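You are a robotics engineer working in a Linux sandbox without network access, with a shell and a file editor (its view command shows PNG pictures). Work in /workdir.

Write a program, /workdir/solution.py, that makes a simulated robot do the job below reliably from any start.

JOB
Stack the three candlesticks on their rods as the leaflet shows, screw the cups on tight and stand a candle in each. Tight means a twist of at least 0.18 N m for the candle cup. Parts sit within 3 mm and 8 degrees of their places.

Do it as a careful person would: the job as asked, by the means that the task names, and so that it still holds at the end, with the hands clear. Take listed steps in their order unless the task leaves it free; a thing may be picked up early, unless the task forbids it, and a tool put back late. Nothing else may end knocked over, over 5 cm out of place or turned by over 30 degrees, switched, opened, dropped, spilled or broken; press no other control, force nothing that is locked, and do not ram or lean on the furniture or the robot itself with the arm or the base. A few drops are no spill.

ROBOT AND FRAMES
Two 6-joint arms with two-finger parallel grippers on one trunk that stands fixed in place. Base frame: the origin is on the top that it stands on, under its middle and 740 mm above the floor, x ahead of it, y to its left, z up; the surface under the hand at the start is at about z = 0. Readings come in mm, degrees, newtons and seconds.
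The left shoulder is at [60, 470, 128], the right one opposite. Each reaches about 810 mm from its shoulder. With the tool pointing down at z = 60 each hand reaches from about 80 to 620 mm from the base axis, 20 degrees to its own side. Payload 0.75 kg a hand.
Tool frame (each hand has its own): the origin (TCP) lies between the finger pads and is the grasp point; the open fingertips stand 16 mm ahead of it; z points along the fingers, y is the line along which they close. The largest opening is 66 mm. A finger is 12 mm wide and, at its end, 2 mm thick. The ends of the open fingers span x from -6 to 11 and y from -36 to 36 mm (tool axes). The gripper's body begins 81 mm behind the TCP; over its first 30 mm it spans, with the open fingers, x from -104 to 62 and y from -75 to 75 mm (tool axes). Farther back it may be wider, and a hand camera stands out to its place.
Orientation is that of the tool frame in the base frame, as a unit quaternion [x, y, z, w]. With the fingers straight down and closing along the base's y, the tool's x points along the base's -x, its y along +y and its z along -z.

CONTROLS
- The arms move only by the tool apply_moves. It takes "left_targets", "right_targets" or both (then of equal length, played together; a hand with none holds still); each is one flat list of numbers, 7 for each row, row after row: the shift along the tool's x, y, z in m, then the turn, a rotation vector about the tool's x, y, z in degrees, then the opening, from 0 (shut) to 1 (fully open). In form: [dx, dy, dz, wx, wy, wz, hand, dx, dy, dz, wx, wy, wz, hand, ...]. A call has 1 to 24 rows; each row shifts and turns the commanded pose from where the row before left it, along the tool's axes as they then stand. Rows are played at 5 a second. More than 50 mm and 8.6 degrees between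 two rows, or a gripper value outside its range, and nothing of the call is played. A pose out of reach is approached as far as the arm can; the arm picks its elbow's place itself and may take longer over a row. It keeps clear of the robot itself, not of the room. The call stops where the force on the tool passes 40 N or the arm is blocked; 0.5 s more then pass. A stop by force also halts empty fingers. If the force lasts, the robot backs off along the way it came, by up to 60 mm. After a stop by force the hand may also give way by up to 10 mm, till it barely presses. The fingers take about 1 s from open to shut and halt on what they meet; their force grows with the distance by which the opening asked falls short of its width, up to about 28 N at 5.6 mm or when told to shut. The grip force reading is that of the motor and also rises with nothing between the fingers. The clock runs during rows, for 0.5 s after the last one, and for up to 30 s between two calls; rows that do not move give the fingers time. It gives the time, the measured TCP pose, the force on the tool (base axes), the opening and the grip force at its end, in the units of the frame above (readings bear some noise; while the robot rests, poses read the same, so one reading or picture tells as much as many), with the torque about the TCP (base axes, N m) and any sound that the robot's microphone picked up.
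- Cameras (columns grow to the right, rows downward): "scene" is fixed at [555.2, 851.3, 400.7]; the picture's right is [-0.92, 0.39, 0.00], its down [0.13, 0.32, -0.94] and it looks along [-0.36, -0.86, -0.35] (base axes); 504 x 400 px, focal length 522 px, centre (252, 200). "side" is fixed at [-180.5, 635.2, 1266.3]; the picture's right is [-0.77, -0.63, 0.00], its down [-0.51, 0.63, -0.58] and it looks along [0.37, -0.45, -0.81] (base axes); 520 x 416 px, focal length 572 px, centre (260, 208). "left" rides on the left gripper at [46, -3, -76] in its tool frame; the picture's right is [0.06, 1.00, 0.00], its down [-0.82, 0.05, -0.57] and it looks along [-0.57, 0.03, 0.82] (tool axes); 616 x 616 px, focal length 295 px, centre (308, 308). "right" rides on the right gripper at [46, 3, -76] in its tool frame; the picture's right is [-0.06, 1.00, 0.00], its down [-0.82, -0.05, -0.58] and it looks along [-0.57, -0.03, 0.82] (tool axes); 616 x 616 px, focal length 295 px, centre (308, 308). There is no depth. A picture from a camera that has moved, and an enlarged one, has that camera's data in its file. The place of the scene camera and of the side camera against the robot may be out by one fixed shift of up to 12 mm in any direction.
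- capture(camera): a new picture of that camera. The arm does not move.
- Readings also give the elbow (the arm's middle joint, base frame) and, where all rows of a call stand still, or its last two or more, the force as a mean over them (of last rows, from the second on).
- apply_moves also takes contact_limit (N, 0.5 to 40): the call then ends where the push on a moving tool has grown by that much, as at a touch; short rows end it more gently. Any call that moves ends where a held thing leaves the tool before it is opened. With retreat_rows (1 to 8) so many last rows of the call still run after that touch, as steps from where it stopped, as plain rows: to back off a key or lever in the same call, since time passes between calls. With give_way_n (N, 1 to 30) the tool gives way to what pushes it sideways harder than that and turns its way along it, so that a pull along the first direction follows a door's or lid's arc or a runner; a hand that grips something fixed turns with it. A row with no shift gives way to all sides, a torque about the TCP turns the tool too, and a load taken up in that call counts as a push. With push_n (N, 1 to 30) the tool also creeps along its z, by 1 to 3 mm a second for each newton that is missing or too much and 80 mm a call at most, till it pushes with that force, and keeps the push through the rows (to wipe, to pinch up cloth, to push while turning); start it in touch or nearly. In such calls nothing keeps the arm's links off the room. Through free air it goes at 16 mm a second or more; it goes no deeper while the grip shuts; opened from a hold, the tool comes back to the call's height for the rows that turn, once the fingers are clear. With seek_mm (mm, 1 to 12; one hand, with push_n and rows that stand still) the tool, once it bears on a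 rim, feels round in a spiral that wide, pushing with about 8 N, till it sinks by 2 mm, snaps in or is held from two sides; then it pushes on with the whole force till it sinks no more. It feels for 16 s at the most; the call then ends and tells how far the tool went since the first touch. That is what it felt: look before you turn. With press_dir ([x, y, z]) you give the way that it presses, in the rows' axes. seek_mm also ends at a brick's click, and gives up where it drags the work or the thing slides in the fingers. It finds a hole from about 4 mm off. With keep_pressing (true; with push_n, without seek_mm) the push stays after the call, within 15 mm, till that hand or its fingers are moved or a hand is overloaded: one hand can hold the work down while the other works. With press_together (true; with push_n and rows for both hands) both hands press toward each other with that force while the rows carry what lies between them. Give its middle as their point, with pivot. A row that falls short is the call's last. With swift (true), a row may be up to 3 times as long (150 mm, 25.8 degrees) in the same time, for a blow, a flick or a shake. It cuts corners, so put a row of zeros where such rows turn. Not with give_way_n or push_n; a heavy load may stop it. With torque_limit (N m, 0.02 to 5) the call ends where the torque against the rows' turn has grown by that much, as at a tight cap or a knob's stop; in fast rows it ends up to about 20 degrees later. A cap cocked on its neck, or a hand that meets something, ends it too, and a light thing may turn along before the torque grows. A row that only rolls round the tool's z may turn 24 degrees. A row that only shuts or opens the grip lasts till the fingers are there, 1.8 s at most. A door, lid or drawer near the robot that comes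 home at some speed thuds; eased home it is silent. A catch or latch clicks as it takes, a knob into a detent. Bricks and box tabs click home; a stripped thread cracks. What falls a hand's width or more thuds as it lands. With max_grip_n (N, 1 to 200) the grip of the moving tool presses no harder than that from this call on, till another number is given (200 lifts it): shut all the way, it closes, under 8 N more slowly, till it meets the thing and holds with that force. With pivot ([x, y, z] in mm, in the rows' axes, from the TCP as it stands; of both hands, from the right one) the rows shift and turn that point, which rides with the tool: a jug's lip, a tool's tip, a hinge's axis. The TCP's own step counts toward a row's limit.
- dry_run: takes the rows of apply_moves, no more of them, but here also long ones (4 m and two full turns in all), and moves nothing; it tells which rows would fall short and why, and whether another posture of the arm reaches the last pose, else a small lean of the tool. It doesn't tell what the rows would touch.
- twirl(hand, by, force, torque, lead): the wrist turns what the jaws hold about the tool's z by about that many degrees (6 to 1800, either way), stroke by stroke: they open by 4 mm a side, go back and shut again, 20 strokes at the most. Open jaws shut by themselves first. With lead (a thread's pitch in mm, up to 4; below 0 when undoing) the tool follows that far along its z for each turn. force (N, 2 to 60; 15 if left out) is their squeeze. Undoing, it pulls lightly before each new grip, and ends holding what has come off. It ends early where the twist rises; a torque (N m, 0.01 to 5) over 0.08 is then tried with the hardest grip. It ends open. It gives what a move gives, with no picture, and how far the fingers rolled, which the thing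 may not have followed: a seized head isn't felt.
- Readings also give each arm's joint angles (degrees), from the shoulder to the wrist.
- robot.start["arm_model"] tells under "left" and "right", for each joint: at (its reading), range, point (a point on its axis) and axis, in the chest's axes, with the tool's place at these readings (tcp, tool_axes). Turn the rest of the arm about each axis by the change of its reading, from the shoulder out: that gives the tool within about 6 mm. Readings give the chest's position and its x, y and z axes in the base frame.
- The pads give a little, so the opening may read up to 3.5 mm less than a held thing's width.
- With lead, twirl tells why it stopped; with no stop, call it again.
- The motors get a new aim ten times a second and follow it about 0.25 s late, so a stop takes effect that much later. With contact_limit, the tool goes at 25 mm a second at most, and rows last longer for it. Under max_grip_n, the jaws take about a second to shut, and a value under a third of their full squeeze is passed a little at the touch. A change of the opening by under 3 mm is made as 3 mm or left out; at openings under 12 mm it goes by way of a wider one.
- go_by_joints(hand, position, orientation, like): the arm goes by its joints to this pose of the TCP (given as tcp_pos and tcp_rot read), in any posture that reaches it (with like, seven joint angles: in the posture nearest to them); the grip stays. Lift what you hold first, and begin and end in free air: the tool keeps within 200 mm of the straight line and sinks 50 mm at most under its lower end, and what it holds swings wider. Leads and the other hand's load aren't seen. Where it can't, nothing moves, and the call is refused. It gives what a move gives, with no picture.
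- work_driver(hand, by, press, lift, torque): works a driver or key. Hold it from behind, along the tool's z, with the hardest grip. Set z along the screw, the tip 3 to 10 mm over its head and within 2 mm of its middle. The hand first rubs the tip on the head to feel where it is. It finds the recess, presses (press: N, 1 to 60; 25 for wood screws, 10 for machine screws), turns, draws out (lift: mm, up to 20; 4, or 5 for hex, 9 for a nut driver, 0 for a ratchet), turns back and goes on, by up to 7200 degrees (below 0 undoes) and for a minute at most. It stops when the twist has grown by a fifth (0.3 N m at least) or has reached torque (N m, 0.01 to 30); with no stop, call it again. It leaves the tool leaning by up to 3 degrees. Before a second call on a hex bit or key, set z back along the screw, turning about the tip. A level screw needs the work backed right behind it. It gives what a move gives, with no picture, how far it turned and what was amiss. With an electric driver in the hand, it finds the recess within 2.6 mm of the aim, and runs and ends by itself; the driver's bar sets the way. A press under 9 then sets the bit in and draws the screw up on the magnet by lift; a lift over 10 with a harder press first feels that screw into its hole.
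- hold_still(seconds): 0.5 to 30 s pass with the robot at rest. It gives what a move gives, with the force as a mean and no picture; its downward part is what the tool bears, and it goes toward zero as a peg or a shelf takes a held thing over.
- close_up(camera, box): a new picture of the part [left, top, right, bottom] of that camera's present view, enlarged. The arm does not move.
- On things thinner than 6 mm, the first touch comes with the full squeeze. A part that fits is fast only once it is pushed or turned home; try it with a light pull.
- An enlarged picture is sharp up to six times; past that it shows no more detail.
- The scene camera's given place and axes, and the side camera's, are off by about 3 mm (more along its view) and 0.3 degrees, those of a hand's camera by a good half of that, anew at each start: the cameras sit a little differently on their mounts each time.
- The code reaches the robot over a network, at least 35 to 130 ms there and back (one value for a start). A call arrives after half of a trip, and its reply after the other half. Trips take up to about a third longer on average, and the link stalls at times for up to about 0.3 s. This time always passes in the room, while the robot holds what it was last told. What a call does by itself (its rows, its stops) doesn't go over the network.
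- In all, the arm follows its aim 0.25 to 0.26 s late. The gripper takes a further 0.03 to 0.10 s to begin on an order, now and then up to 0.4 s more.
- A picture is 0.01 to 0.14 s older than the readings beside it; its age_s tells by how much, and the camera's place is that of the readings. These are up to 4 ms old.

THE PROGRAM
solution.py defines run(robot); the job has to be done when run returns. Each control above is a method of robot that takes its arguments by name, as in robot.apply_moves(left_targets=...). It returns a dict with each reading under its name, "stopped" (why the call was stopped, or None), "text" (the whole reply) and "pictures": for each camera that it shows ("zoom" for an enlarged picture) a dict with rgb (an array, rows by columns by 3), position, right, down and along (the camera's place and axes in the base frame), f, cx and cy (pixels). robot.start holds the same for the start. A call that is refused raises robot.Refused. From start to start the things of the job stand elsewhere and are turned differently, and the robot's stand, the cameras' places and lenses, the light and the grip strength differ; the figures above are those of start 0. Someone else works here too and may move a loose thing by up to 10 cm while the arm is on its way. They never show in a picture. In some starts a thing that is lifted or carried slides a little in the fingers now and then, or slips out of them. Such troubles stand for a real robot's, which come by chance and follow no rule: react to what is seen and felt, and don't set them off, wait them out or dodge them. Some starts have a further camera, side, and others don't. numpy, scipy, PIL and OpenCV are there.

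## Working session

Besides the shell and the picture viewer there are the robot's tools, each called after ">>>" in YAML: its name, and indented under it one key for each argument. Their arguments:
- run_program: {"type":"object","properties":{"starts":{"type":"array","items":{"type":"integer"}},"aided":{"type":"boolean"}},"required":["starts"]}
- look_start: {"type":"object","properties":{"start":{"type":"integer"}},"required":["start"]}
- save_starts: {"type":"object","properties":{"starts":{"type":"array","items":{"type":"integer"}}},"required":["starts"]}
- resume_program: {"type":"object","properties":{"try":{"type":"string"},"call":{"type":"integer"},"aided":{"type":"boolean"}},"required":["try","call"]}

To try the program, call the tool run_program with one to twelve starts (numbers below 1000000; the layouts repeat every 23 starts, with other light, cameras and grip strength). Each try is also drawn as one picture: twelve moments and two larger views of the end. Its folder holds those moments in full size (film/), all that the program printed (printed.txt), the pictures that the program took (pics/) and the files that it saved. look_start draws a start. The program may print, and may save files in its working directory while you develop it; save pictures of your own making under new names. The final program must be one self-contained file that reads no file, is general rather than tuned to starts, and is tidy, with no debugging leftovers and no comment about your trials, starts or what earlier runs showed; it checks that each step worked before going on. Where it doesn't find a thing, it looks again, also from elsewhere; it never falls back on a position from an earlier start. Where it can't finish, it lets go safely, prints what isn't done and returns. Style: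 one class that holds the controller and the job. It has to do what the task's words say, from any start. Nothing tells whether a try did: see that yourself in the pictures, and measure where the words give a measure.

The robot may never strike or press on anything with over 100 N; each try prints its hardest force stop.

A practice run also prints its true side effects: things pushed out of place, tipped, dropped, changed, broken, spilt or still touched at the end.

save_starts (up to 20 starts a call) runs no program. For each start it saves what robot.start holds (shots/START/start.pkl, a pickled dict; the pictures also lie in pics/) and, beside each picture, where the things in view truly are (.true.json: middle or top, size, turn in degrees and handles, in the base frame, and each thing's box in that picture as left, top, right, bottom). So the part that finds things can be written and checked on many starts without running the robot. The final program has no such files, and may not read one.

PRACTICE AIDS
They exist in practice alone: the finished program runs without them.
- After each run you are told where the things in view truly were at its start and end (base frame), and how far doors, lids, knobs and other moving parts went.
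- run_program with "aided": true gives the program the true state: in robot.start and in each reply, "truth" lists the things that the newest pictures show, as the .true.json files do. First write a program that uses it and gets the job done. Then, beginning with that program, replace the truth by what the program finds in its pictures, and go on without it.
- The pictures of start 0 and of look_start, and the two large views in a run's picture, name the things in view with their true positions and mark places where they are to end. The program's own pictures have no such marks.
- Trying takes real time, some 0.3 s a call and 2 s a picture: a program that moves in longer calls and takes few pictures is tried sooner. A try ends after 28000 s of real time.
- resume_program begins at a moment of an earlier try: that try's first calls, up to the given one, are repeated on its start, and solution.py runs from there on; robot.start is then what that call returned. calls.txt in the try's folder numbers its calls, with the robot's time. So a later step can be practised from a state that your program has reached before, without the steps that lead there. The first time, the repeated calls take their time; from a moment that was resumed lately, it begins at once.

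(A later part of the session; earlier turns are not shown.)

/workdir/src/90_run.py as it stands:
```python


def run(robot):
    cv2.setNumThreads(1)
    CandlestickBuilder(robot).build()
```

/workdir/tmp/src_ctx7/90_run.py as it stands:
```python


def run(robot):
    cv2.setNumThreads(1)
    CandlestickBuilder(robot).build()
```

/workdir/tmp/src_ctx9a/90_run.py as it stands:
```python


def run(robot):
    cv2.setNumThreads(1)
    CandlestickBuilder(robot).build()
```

>>> run_program:
  starts: [235,244,245,250,252,251,234,241,243,242]

```text
start 235: the program ran to its end; ended at 1698 s after 1096 calls; force stops 0; side effects: none; picture: runs/045_start235/film.png
truly, at the start (base frame, mm): candlestick plank middle [315.0, -15.0, 97.0], turned -90.0 degrees; bell foot middle [280.0, -475.0, 19.0], turned 38.0 degrees; large bead middle [480.0, -94.0, 25.0], turned 141.0 degrees; turned disc middle [218.0, -151.0, 15.0], turned -7.0 degrees; drip plate middle [468.0, -240.0, 14.0], turned 12.0 degrees; dinner candle middle [301.0, -222.0, 52.0], turned -131.0 degrees; bell foot middle [194.0, 56.0, 21.0], turned -137.0 degrees; turned spool middle [379.0, -476.0, 23.0], turned -150.0 degrees; large bead middle [438.0, 493.0, 16.0], turned -3.0 degrees; turned disc middle [259.0, 389.0, 15.0], turned 103.0 degrees; small bead middle [228.0, 316.0, 20.0], turned 116.0 degrees; drip plate middle [443.0, 42.0, 14.0], turned 36.0 degrees; dinner candle middle [238.0, -248.0, 52.0], turned 15.0 degrees; bell foot middle [173.0, 250.0, 21.0], turned 116.0 degrees; large bead middle [457.0, 368.0, 25.0], turned 46.0 degrees; turned disc middle [178.0, 411.0, 15.0], turned -176.0 degrees
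truly, at the end (base frame, mm): candlestick plank middle [309.0, -28.0, 97.0], turned -92.0 degrees; bell foot middle [309.0, -28.0, 53.0], turned 153.0 degrees; large bead middle [306.0, -128.0, 81.0], turned 155.0 degrees; turned disc middle [309.0, -28.0, 137.0], turned 82.0 degrees; drip plate middle [306.0, -128.0, 114.0], turned 18.0 degrees; dinner candle middle [309.0, -28.0, 235.0], turned -93.0 degrees; bell foot middle [305.0, -128.0, 53.0], turned 124.0 degrees; turned spool middle [309.0, -28.0, 82.0], turned -63.0 degrees; large bead middle [309.0, -29.0, 115.0], turned -54.0 degrees; turned disc middle [312.0, 71.0, 103.0], turned 82.0 degrees; small bead middle [309.0, -28.0, 153.0], turned 37.0 degrees; drip plate middle [312.0, 72.0, 114.0], turned 71.0 degrees; dinner candle middle [305.0, -128.0, 180.0], turned 37.0 degrees; bell foot middle [313.0, 72.0, 53.0], turned 157.0 degrees; large bead middle [312.0, 71.0, 81.0], turned -7.0 degrees; turned disc middle [306.0, -128.0, 103.0], turned -162.0 degrees

start 244: the program ran to its end; ended at 1668 s after 1088 calls; force stops 0; side effects: none; picture: runs/045_start244/film.png
truly, at the start (base frame, mm): candlestick plank middle [315.0, -15.0, 97.0], turned -90.0 degrees; bell foot middle [321.0, -212.0, 21.0], turned -81.0 degrees; large bead middle [177.0, -35.0, 25.0], turned 31.0 degrees; turned disc middle [166.0, -311.0, 14.0], turned -75.0 degrees; drip plate middle [433.0, -74.0, 14.0], turned 117.0 degrees; dinner candle middle [469.0, -270.0, 52.0], turned 141.0 degrees; bell foot middle [223.0, 61.0, 21.0], turned 177.0 degrees; turned spool middle [465.0, -419.0, 26.0], turned -119.0 degrees; large bead middle [341.0, 422.0, 25.0], turned -142.0 degrees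; turned disc middle [504.0, 268.0, 15.0], turned -31.0 degrees; small bead middle [221.0, 390.0, 20.0], turned -4.0 degrees; drip plate middle [321.0, 197.0, 14.0], turned 5.0 degrees; dinner candle middle [226.0, -520.0, 11.0], turned 0.0 degrees; bell foot middle [370.0, 331.0, 21.0], turned -93.0 degrees; large bead middle [252.0, 556.0, 16.0], turned 75.0 degrees; turned disc middle [155.0, 310.0, 11.0], turned -114.0 degrees
truly, at the end (base frame, mm): candlestick plank middle [311.0, -27.0, 97.0], turned -91.0 degrees; bell foot middle [309.0, -126.0, 53.0], turned -104.0 degrees; large bead middle [309.0, -126.0, 81.0], turned -15.0 degrees; turned disc middle [309.0, -127.0, 103.0], turned 149.0 degrees; drip plate middle [309.0, -127.0, 114.0], turned 68.0 degrees; dinner candle middle [313.0, 73.0, 180.0], turned 172.0 degrees; bell foot middle [311.0, -27.0, 53.0], turned 160.0 degrees; turned spool middle [311.0, -27.0, 82.0], turned -74.0 degrees; large bead middle [311.0, -27.0, 115.0], turned -163.0 degrees; turned disc middle [312.0, 74.0, 103.0], turned -52.0 degrees; small bead middle [311.0, -27.0, 153.0], turned 176.0 degrees; drip plate middle [311.0, -27.0, 169.0], turned -29.0 degrees; dinner candle middle [311.0, -27.0, 235.0], turned 172.0 degrees; bell foot middle [313.0, 73.0, 53.0], turned -87.0 degrees; large bead middle [313.0, 73.0, 81.0], turned -43.0 degrees; turned disc middle [311.0, -27.0, 137.0], turned 26.0 degrees

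start 245: the program ran to its end; ended at 1772 s after 1193 calls; force stops 0; side effects: none; picture: runs/045_start245/film.png
truly, at the start (base frame, mm): candlestick plank middle [318.0, 7.0, 97.0], turned -173.0 degrees; bell foot middle [483.0, -145.0, 21.0], turned 71.0 degrees; large bead middle [198.0, -385.0, 25.0], turned 1.0 degrees; turned disc middle [190.0, -242.0, 15.0], turned 80.0 degrees; drip plate middle [455.0, -379.0, 14.0], turned 160.0 degrees; dinner candle middle [493.0, -227.0, 52.0], turned 132.0 degrees; bell foot middle [324.0, 246.0, 21.0], turned -7.0 degrees; turned spool middle [270.0, -151.0, 26.0], turned -100.0 degrees; large bead middle [397.0, 416.0, 25.0], turned 125.0 degrees; turned disc middle [185.0, 132.0, 15.0], turned 31.0 degrees; small bead middle [184.0, 449.0, 11.0], turned 172.0 degrees; drip plate middle [496.0, 324.0, 14.0], turned -45.0 degrees; dinner candle middle [116.0, -150.0, 11.0], turned -89.0 degrees; bell foot middle [312.0, 399.0, 21.0], turned -168.0 degrees; large bead middle [491.0, 236.0, 25.0], turned 65.0 degrees; turned disc middle [160.0, 228.0, 12.0], turned -82.0 degrees
truly, at the end (base frame, mm): candlestick plank middle [310.0, 33.0, 97.0], turned -162.0 degrees; bell foot middle [215.0, 1.0, 53.0], turned -152.0 degrees; large bead middle [215.0, 2.0, 81.0], turned 82.0 degrees; turned disc middle [214.0, 1.0, 103.0], turned 75.0 degrees; drip plate middle [214.0, 1.0, 114.0], turned -175.0 degrees; dinner candle middle [215.0, 1.0, 180.0], turned -138.0 degrees; bell foot middle [309.0, 32.0, 53.0], turned 7.0 degrees; turned spool middle [309.0, 32.0, 82.0], turned -67.0 degrees; large bead middle [405.0, 64.0, 81.0], turned 89.0 degrees; turned disc middle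 [310.0, 32.0, 137.0], turned 71.0 degrees; small bead middle [310.0, 32.0, 153.0], turned -30.0 degrees; drip plate middle [310.0, 33.0, 169.0], turned -74.0 degrees; dinner candle middle [405.0, 64.0, 180.0], turned 174.0 degrees; bell foot middle [405.0, 64.0, 53.0], turned 164.0 degrees; large bead middle [310.0, 32.0, 115.0], turned 70.0 degrees; turned disc middle [405.0, 64.0, 103.0], turned -47.0 degrees
Setback: a plate slipped out of the left hand.

start 250: the program ran to its end; ended at 1883 s after 1269 calls; force stops 1, the hardest at 53 N; side effects: none; picture: runs/045_start250/film.png
truly, at the start (base frame, mm): candlestick plank middle [315.0, -15.0, 97.0], turned -90.0 degrees; bell foot middle [209.0, -138.0, 21.0], turned 39.0 degrees; large bead middle [458.0, -350.0, 25.0], turned -21.0 degrees; turned disc middle [205.0, -301.0, 15.0], turned -157.0 degrees; drip plate middle [298.0, -326.0, 14.0], turned -64.0 degrees; dinner candle middle [121.0, -359.0, 11.0], turned -107.0 degrees; bell foot middle [297.0, 442.0, 19.0], turned -158.0 degrees; turned spool middle [492.0, -56.0, 26.0], turned -13.0 degrees; large bead middle [333.0, 170.0, 25.0], turned 173.0 degrees; turned disc middle [514.0, 297.0, 15.0], turned -110.0 degrees; small bead middle [203.0, 382.0, 20.0], turned 16.0 degrees; drip plate middle [460.0, 210.0, 14.0], turned -177.0 degrees; dinner candle middle [291.0, -221.0, 52.0], turned 108.0 degrees; bell foot middle [177.0, 198.0, 21.0], turned 99.0 degrees; large bead middle [126.0, 11.0, 18.0], turned 108.0 degrees; turned disc middle [223.0, 303.0, 15.0], turned -96.0 degrees
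truly, at the end (base frame, mm): candlestick plank middle [310.0, -28.0, 97.0], turned -91.0 degrees; bell foot middle [308.0, -128.0, 53.0], turned 125.0 degrees; large bead middle [311.0, -28.0, 115.0], turned 17.0 degrees; turned disc middle [308.0, -128.0, 103.0], turned -180.0 degrees; drip plate middle [308.0, -128.0, 114.0], turned -87.0 degrees; dinner candle middle [310.0, -29.0, 235.0], turned -44.0 degrees; bell foot middle [310.0, -28.0, 53.0], turned 92.0 degrees; turned spool middle [311.0, -29.0, 82.0], turned -6.0 degrees; large bead middle [312.0, 71.0, 81.0], turned -152.0 degrees; turned disc middle [310.0, -29.0, 137.0], turned -139.0 degrees; small bead middle [310.0, -29.0, 153.0], turned 123.0 degrees; drip plate middle [310.0, -29.0, 169.0], turned 131.0 degrees; dinner candle middle [308.0, -129.0, 180.0], turned 115.0 degrees; bell foot middle [312.0, 71.0, 53.0], turned 121.0 degrees; large bead middle [308.0, -128.0, 81.0], turned -146.0 degrees; turned disc middle [313.0, 72.0, 103.0], turned -160.0 degrees
Setback: the right hand met something.

start 252: the program ran to its end; ended at 1547 s after 1048 calls; force stops 0; side effects: none; picture: runs/045_start252/film.png
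truly, at the start (base frame, mm): candlestick plank middle [315.0, -15.0, 97.0], turned -90.0 degrees; bell foot middle [201.0, -106.0, 21.0], turned -16.0 degrees; large bead middle [190.0, 6.0, 25.0], turned -125.0 degrees; turned disc middle [448.0, -175.0, 15.0], turned 34.0 degrees; drip plate middle [460.0, -412.0, 14.0], turned -121.0 degrees; dinner candle middle [258.0, -223.0, 52.0], turned -125.0 degrees; bell foot middle [156.0, 112.0, 18.0], turned 108.0 degrees; turned spool middle [336.0, -442.0, 26.0], turned -39.0 degrees; large bead middle [476.0, 392.0, 25.0], turned 109.0 degrees; turned disc middle [414.0, 32.0, 15.0], turned 99.0 degrees; small bead middle [476.0, 158.0, 20.0], turned 50.0 degrees; drip plate middle [522.0, 272.0, 14.0], turned -60.0 degrees; dinner candle middle [397.0, -347.0, 52.0], turned 128.0 degrees; bell foot middle [181.0, 230.0, 21.0], turned -125.0 degrees; large bead middle [180.0, 337.0, 25.0], turned -114.0 degrees; turned disc middle [207.0, 408.0, 15.0], turned 66.0 degrees
truly, at the end (base frame, mm): candlestick plank middle [307.0, -28.0, 97.0], turned -92.0 degrees; bell foot middle [303.0, -128.0, 53.0], turned 15.0 degrees; large bead middle [304.0, -128.0, 81.0], turned 146.0 degrees; turned disc middle [303.0, -128.0, 103.0], turned 152.0 degrees; drip plate middle [303.0, -128.0, 114.0], turned 176.0 degrees; dinner candle middle [311.0, 71.0, 180.0], turned -132.0 degrees; bell foot middle [308.0, -28.0, 53.0], turned -160.0 degrees; turned spool middle [308.0, -28.0, 82.0], turned -89.0 degrees; large bead middle [311.0, 71.0, 81.0], turned 66.0 degrees; turned disc middle [311.0, 72.0, 103.0], turned -161.0 degrees; small bead middle [308.0, -28.0, 153.0], turned -3.0 degrees; drip plate middle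 [308.0, -28.0, 169.0], turned -142.0 degrees; dinner candle middle [307.0, -28.0, 235.0], turned 131.0 degrees; bell foot middle [311.0, 71.0, 53.0], turned -129.0 degrees; large bead middle [308.0, -29.0, 115.0], turned 110.0 degrees; turned disc middle [308.0, -28.0, 137.0], turned 170.0 degrees

start 251: the program ran to its end; ended at 1616 s after 1021 calls; force stops 0; side effects: none; picture: runs/045_start251/film.png
truly, at the start (base frame, mm): candlestick plank middle [315.0, -65.0, 97.0], turned -90.0 degrees; bell foot middle [177.0, -353.0, 21.0], turned -149.0 degrees; large bead middle [365.0, -531.0, 17.0], turned -7.0 degrees; turned disc middle [305.0, -280.0, 15.0], turned -69.0 degrees; drip plate middle [459.0, -25.0, 14.0], turned 165.0 degrees; dinner candle middle [155.0, -202.0, 43.0], turned -147.0 degrees; bell foot middle [219.0, 172.0, 21.0], turned 25.0 degrees; turned spool middle [274.0, -492.0, 26.0], turned 90.0 degrees; large bead middle [303.0, 193.0, 25.0], turned 24.0 degrees; turned disc middle [478.0, 288.0, 15.0], turned -149.0 degrees; small bead middle [320.0, 380.0, 20.0], turned 110.0 degrees; drip plate middle [432.0, 381.0, 14.0], turned -19.0 degrees; dinner candle middle [299.0, -412.0, 52.0], turned -61.0 degrees; bell foot middle [173.0, 57.0, 21.0], turned -71.0 degrees; large bead middle [204.0, -105.0, 25.0], turned 84.0 degrees; turned disc middle [455.0, 222.0, 15.0], turned 91.0 degrees
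truly, at the end (base frame, mm): candlestick plank middle [316.0, -66.0, 97.0], turned -90.0 degrees; bell foot middle [316.0, -166.0, 53.0], turned -6.0 degrees; large bead middle [316.0, -66.0, 115.0], turned -38.0 degrees; turned disc middle [316.0, -167.0, 103.0], turned -57.0 degrees; drip plate middle [316.0, -166.0, 114.0], turned 171.0 degrees; dinner candle middle [315.0, 34.0, 180.0], turned 175.0 degrees; bell foot middle [316.0, 33.0, 53.0], turned -14.0 degrees; turned spool middle [316.0, -66.0, 82.0], turned 46.0 degrees; large bead middle [316.0, 34.0, 81.0], turned 31.0 degrees; turned disc middle [316.0, -67.0, 137.0], turned -179.0 degrees; small bead middle [315.0, -67.0, 153.0], turned 64.0 degrees; drip plate middle [315.0, 33.0, 114.0], turned -71.0 degrees; dinner candle middle [316.0, -166.0, 180.0], turned -2.0 degrees; bell foot middle [316.0, -66.0, 53.0], turned -165.0 degrees; large bead middle [316.0, -166.0, 81.0], turned 32.0 degrees; turned disc middle [316.0, 34.0, 103.0], turned 144.0 degrees

start 234: the program ran to its end; ended at 1573 s after 1018 calls; force stops 0; side effects: none; picture: runs/045_start234/film.png
truly, at the start (base frame, mm): candlestick plank middle [229.0, -79.0, 96.0], turned 161.0 degrees; bell foot middle [378.0, -524.0, 19.0], turned 63.0 degrees; large bead middle [465.0, -252.0, 25.0], turned 4.0 degrees; turned disc middle [414.0, -385.0, 15.0], turned -144.0 degrees; drip plate middle [244.0, -221.0, 14.0], turned -110.0 degrees; dinner candle middle [287.0, -361.0, 52.0], turned 60.0 degrees; bell foot middle [524.0, 202.0, 20.0], turned 74.0 degrees; turned spool middle [460.0, -126.0, 26.0], turned -13.0 degrees; large bead middle [342.0, 48.0, 25.0], turned 165.0 degrees;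 turned disc middle [251.0, 378.0, 15.0], turned -114.0 degrees; small bead middle [415.0, 378.0, 20.0], turned -176.0 degrees; drip plate middle [468.0, 78.0, 14.0], turned 89.0 degrees; dinner candle middle [173.0, -227.0, 52.0], turned -79.0 degrees; bell foot middle [297.0, 162.0, 21.0], turned -96.0 degrees; large bead middle [379.0, 164.0, 25.0], turned -94.0 degrees; turned disc middle [156.0, 316.0, 11.0], turned 119.0 degrees
truly, at the end (base frame, mm): candlestick plank middle [250.0, -51.0, 96.0], turned 145.0 degrees; bell foot middle [332.0, -108.0, 53.0], turned -110.0 degrees; large bead middle [332.0, -108.0, 81.0], turned -35.0 degrees; turned disc middle [332.0, -108.0, 103.0], turned -86.0 degrees; drip plate middle [332.0, -109.0, 114.0], turned -127.0 degrees; dinner candle middle [248.0, -52.0, 234.0], turned 120.0 degrees; bell foot middle [250.0, -51.0, 52.0], turned -24.0 degrees; turned spool middle [250.0, -51.0, 81.0], turned -49.0 degrees; large bead middle [168.0, 5.0, 79.0], turned 126.0 degrees; turned disc middle [249.0, -51.0, 136.0], turned -115.0 degrees; small bead middle [249.0, -51.0, 152.0], turned 121.0 degrees; drip plate middle [167.0, 5.0, 112.0], turned 19.0 degrees; dinner candle middle [166.0, 5.0, 178.0], turned -49.0 degrees; bell foot middle [168.0, 6.0, 51.0], turned 158.0 degrees; large bead middle [249.0, -51.0, 114.0], turned -163.0 degrees; turned disc middle [167.0, 6.0, 101.0], turned -129.0 degrees

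start 241: the program ran to its end; ended at 1729 s after 1096 calls; force stops 0; side effects: none; picture: runs/045_start241/film.png
truly, at the start (base frame, mm): candlestick plank middle [238.0, -87.0, 97.0], turned -42.0 degrees; bell foot middle [286.0, -290.0, 21.0], turned 80.0 degrees; large bead middle [492.0, -375.0, 25.0], turned -69.0 degrees; turned disc middle [196.0, -373.0, 15.0], turned 95.0 degrees; drip plate middle [432.0, -226.0, 14.0], turned 71.0 degrees; dinner candle middle [437.0, -457.0, 52.0], turned 36.0 degrees; bell foot middle [255.0, 98.0, 21.0], turned 108.0 degrees; turned spool middle [409.0, -358.0, 26.0], turned 177.0 degrees; large bead middle [493.0, 349.0, 25.0], turned -56.0 degrees; turned disc middle [161.0, 233.0, 12.0], turned -123.0 degrees; small bead middle [372.0, 354.0, 20.0], turned 124.0 degrees; drip plate middle [482.0, 210.0, 14.0], turned 82.0 degrees; dinner candle middle [158.0, -303.0, 43.0], turned -62.0 degrees; bell foot middle [155.0, 108.0, 18.0], turned -84.0 degrees; large bead middle [250.0, 370.0, 25.0], turned -79.0 degrees; turned disc middle [185.0, 361.0, 15.0], turned -112.0 degrees
truly, at the end (base frame, mm): candlestick plank middle [264.0, -89.0, 97.0], turned -46.0 degrees; bell foot middle [264.0, -89.0, 53.0], turned 82.0 degrees; large bead middle [333.0, -162.0, 81.0], turned 69.0 degrees; turned disc middle [333.0, -162.0, 103.0], turned 30.0 degrees; drip plate middle [264.0, -89.0, 169.0], turned 46.0 degrees; dinner candle middle [333.0, -162.0, 180.0], turned 96.0 degrees; bell foot middle [333.0, -161.0, 53.0], turned 90.0 degrees; turned spool middle [264.0, -89.0, 82.0], turned -171.0 degrees; large bead middle [264.0, -89.0, 115.0], turned -58.0 degrees; turned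 disc middle [263.0, -89.0, 137.0], turned -77.0 degrees; small bead middle [264.0, -89.0, 153.0], turned 73.0 degrees; drip plate middle [194.0, -18.0, 114.0], turned -91.0 degrees; dinner candle middle [195.0, -17.0, 180.0], turned -32.0 degrees; bell foot middle [195.0, -18.0, 53.0], turned -54.0 degrees; large bead middle [194.0, -18.0, 81.0], turned 175.0 degrees; turned disc middle [195.0, -18.0, 103.0], turned 40.0 degrees

start 243: the program ran to its end; ended at 1726 s after 1113 calls; force stops 0; side effects: none; picture: runs/045_start243/film.png
truly, at the start (base frame, mm): candlestick plank middle [315.0, -65.0, 97.0], turned -90.0 degrees; bell foot middle [207.0, -36.0, 21.0], turned -52.0 degrees; large bead middle [499.0, -335.0, 25.0], turned 49.0 degrees; turned disc middle [306.0, -365.0, 15.0], turned -157.0 degrees; drip plate middle [439.0, -464.0, 14.0], turned -14.0 degrees; dinner candle middle [278.0, -487.0, 52.0], turned 169.0 degrees; bell foot middle [487.0, 112.0, 21.0], turned 178.0 degrees; turned spool middle [215.0, -220.0, 26.0], turned -24.0 degrees; large bead middle [519.0, 254.0, 25.0], turned 52.0 degrees; turned disc middle [332.0, 221.0, 15.0], turned -98.0 degrees; small bead middle [243.0, 413.0, 13.0], turned 89.0 degrees; drip plate middle [188.0, 384.0, 14.0], turned -112.0 degrees; dinner candle middle [194.0, -569.0, 11.0], turned 0.0 degrees; bell foot middle [172.0, 94.0, 21.0], turned -89.0 degrees; large bead middle [411.0, -14.0, 25.0], turned 61.0 degrees; turned disc middle [238.0, 209.0, 15.0], turned 32.0 degrees
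truly, at the end (base frame, mm): candlestick plank middle [314.0, -68.0, 97.0], turned -91.0 degrees; bell foot middle [313.0, -168.0, 53.0], turned -45.0 degrees; large bead middle [314.0, -67.0, 115.0], turned 32.0 degrees; turned disc middle [313.0, -168.0, 103.0], turned -54.0 degrees; drip plate middle [313.0, -168.0, 114.0], turned 60.0 degrees; dinner candle middle [315.0, 32.0, 180.0], turned 138.0 degrees; bell foot middle [314.0, -67.0, 53.0], turned 128.0 degrees; turned spool middle [314.0, -68.0, 82.0], turned 95.0 degrees; large bead middle [315.0, 32.0, 81.0], turned 74.0 degrees; turned disc middle [315.0, 32.0, 103.0], turned -106.0 degrees; small bead middle [314.0, -68.0, 153.0], turned 75.0 degrees; drip plate middle [314.0, -68.0, 169.0], turned 58.0 degrees; dinner candle middle [314.0, -68.0, 235.0], turned -59.0 degrees; bell foot middle [315.0, 31.0, 53.0], turned -45.0 degrees; large bead middle [313.0, -168.0, 81.0], turned -22.0 degrees; turned disc middle [314.0, -68.0, 137.0], turned 14.0 degrees
Setback: a plate slipped out of the left hand.

start 242: the program ran to its end; ended at 1596 s after 1096 calls; force stops 0; side effects: none; picture: runs/045_start242/film.png
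truly, at the start (base frame, mm): candlestick plank middle [275.0, -34.0, 96.0], turned -1.0 degrees; bell foot middle [211.0, -513.0, 21.0], turned -58.0 degrees; large bead middle [505.0, -337.0, 25.0], turned 19.0 degrees; turned disc middle [175.0, -257.0, 15.0], turned 81.0 degrees; drip plate middle [184.0, -154.0, 14.0], turned 42.0 degrees; dinner candle middle [458.0, -433.0, 52.0], turned -137.0 degrees; bell foot middle [359.0, 137.0, 21.0], turned 37.0 degrees; turned spool middle [340.0, -383.0, 26.0], turned 44.0 degrees; large bead middle [227.0, 78.0, 25.0], turned -115.0 degrees; turned disc middle [466.0, 339.0, 15.0], turned 41.0 degrees; small bead middle [486.0, 40.0, 20.0], turned 170.0 degrees; drip plate middle [332.0, 397.0, 12.0], turned 21.0 degrees; dinner candle middle [248.0, -340.0, 52.0], turned -27.0 degrees; bell foot middle [235.0, 391.0, 20.0], turned -163.0 degrees; large bead middle [156.0, 360.0, 25.0], turned -144.0 degrees; turned disc middle [427.0, 230.0, 15.0], turned 151.0 degrees
truly, at the end (base frame, mm): candlestick plank middle [273.0, -35.0, 96.0], turned -4.0 degrees; bell foot middle [373.0, -42.0, 53.0], turned -98.0 degrees; large bead middle [373.0, -42.0, 81.0], turned -165.0 degrees; turned disc middle [373.0, -42.0, 103.0], turned 136.0 degrees; drip plate middle [373.0, -43.0, 114.0], turned 93.0 degrees; dinner candle middle [372.0, -43.0, 180.0], turned -52.0 degrees; bell foot middle [273.0, -35.0, 52.0], turned -29.0 degrees; turned spool middle [273.0, -35.0, 81.0], turned -137.0 degrees; large bead middle [274.0, -35.0, 114.0], turned -110.0 degrees; turned disc middle [174.0, -29.0, 101.0], turned -82.0 degrees; small bead middle [272.0, -35.0, 152.0], turned 122.0 degrees; drip plate middle [173.0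, -29.0, 112.0], turned -69.0 degrees; dinner candle middle [272.0, -36.0, 234.0], turned 26.0 degrees; bell foot middle [174.0, -29.0, 51.0], turned -60.0 degrees; large bead middle [174.0, -28.0, 79.0], turned -132.0 degrees; turned disc middle [273.0, -35.0, 136.0], turned 81.0 degrees
```

```bash
cd /workdir; ls runs | tail -20; wc -l src/*
```

```text
040_start112
040_start135
040_start89
041_start112
042_start112
043_start112
044_start100
044_start112
044_start135
044_start98
045_start234
045_start235
045_start241
045_start242
045_start243
045_start244
045_start245
045_start250
045_start251
045_start252
   275 src/10_head.py
    62 src/20_model.py
   119 src/25_motion.py
   323 src/30_vision.py
   131 src/40_survey.py
   130 src/45_map.py
   261 src/50_plan.py
   147 src/55_find.py
   446 src/60_handle.py
    95 src/70_job.py
     5 src/90_run.py
  1994 total
```

```bash
cd /workdir; cat tools/brief.sh; cat tools/build.py; ls runs/045_start250
```

```text
grep -v "line miss" runs/$1/log.txt | cut -c1-150 | grep "lined\|lower\|pick \|set_down\|SOUND\|STOP\|SHORT\|search\|REJ\|MOVE\|SETB\|REFU\|TWIRL" | awk '{printf "%s%s", ($2=="MOVE"?"\n":" |"), $0}' | sed 's/  */ /g; s/real=[0-9]* cpu=[0-9]*//; s/\[ /[/g; s/ \]/]/g; s/ F \[[^]]*\]//g; s/\[0. 0. 1.\]//' | cut -c1-${2:-400}; echo
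import glob,sys
parts=sorted(glob.glob('/workdir/src/[0-8]*.py'))
src=''.join(open(p).read() for p in parts)
open('/workdir/tmp/core.py','w').write(src)
if len(sys.argv)>1:
    tail=open('/workdir/src/90_run.py').read() if sys.argv[1]=='final' else '\n\n'+open('/workdir/exp/dev.py').read()+open(sys.argv[1]).read()
    open('/workdir/solution.py','w').write(src+tail)
    compile(src+tail,'solution.py','exec')
print(len(src.splitlines()),'lines')
calls.txt
ck_1019.pkl
ck_1042.pkl
ck_1061.pkl
ck_1082.pkl
ck_1107.pkl
ck_1160.pkl
ck_1208.pkl
ck_1226.pkl
ck_1244.pkl
ck_1269.pkl
ck_330.pkl
ck_351.pkl
ck_378.pkl
ck_401.pkl
ck_424.pkl
ck_448.pkl
ck_471.pkl
ck_494.pkl
ck_514.pkl
ck_536.pkl
ck_558.pkl
ck_579.pkl
ck_602.pkl
ck_624.pkl
ck_646.pkl
ck_668.pkl
ck_689.pkl
ck_788.pkl
ck_804.pkl
ck_905.pkl
ck_921.pkl
film
film.png
log.txt
map.png
pics
printed.txt
solution.py
tiles
```

```bash
cd /workdir; for s in 234 235 241 242 243 244 245 250 251 252; do echo "== $s"; cat runs/045_start$s/printed.txt | tail -5 | cut -c1-200; grep "STOP\|SETB\|REFU\|SHORT\|TEXT" runs/045_start$s/log.txt | grep -v "torque" | cut -c1-220 | head -12; done
```

```text
== 234
== 235
== 241
== 242
== 243
Setback: a plate slipped out of the left hand.
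584 STOP apply_moves stopped in row 4 (left hand): the held thing left the tool
587 SETBACK lose a plate slipped out of the left hand
== 244
== 245
Setback: a plate slipped out of the left hand.
684 STOP apply_moves stopped in row 6 (left hand): the held thing left the tool
687 SETBACK lose a plate slipped out of the left hand
== 250
Setback: the right hand met something.
1151 SHORT ar as the arm can: row 2 (row 2: the arm would meet the robot's body; short by 4.0 mm and 0.0 degrees)
1154 REFUSED go_by_joints it found no way there; nothing moved
1157 STOP apply_moves stopped in row 2 (right hand): the force on the tool passed its limit at 53 N (the readings are from after the stop)
1160 SETBACK close_in the right hand met something
== 251
== 252
```

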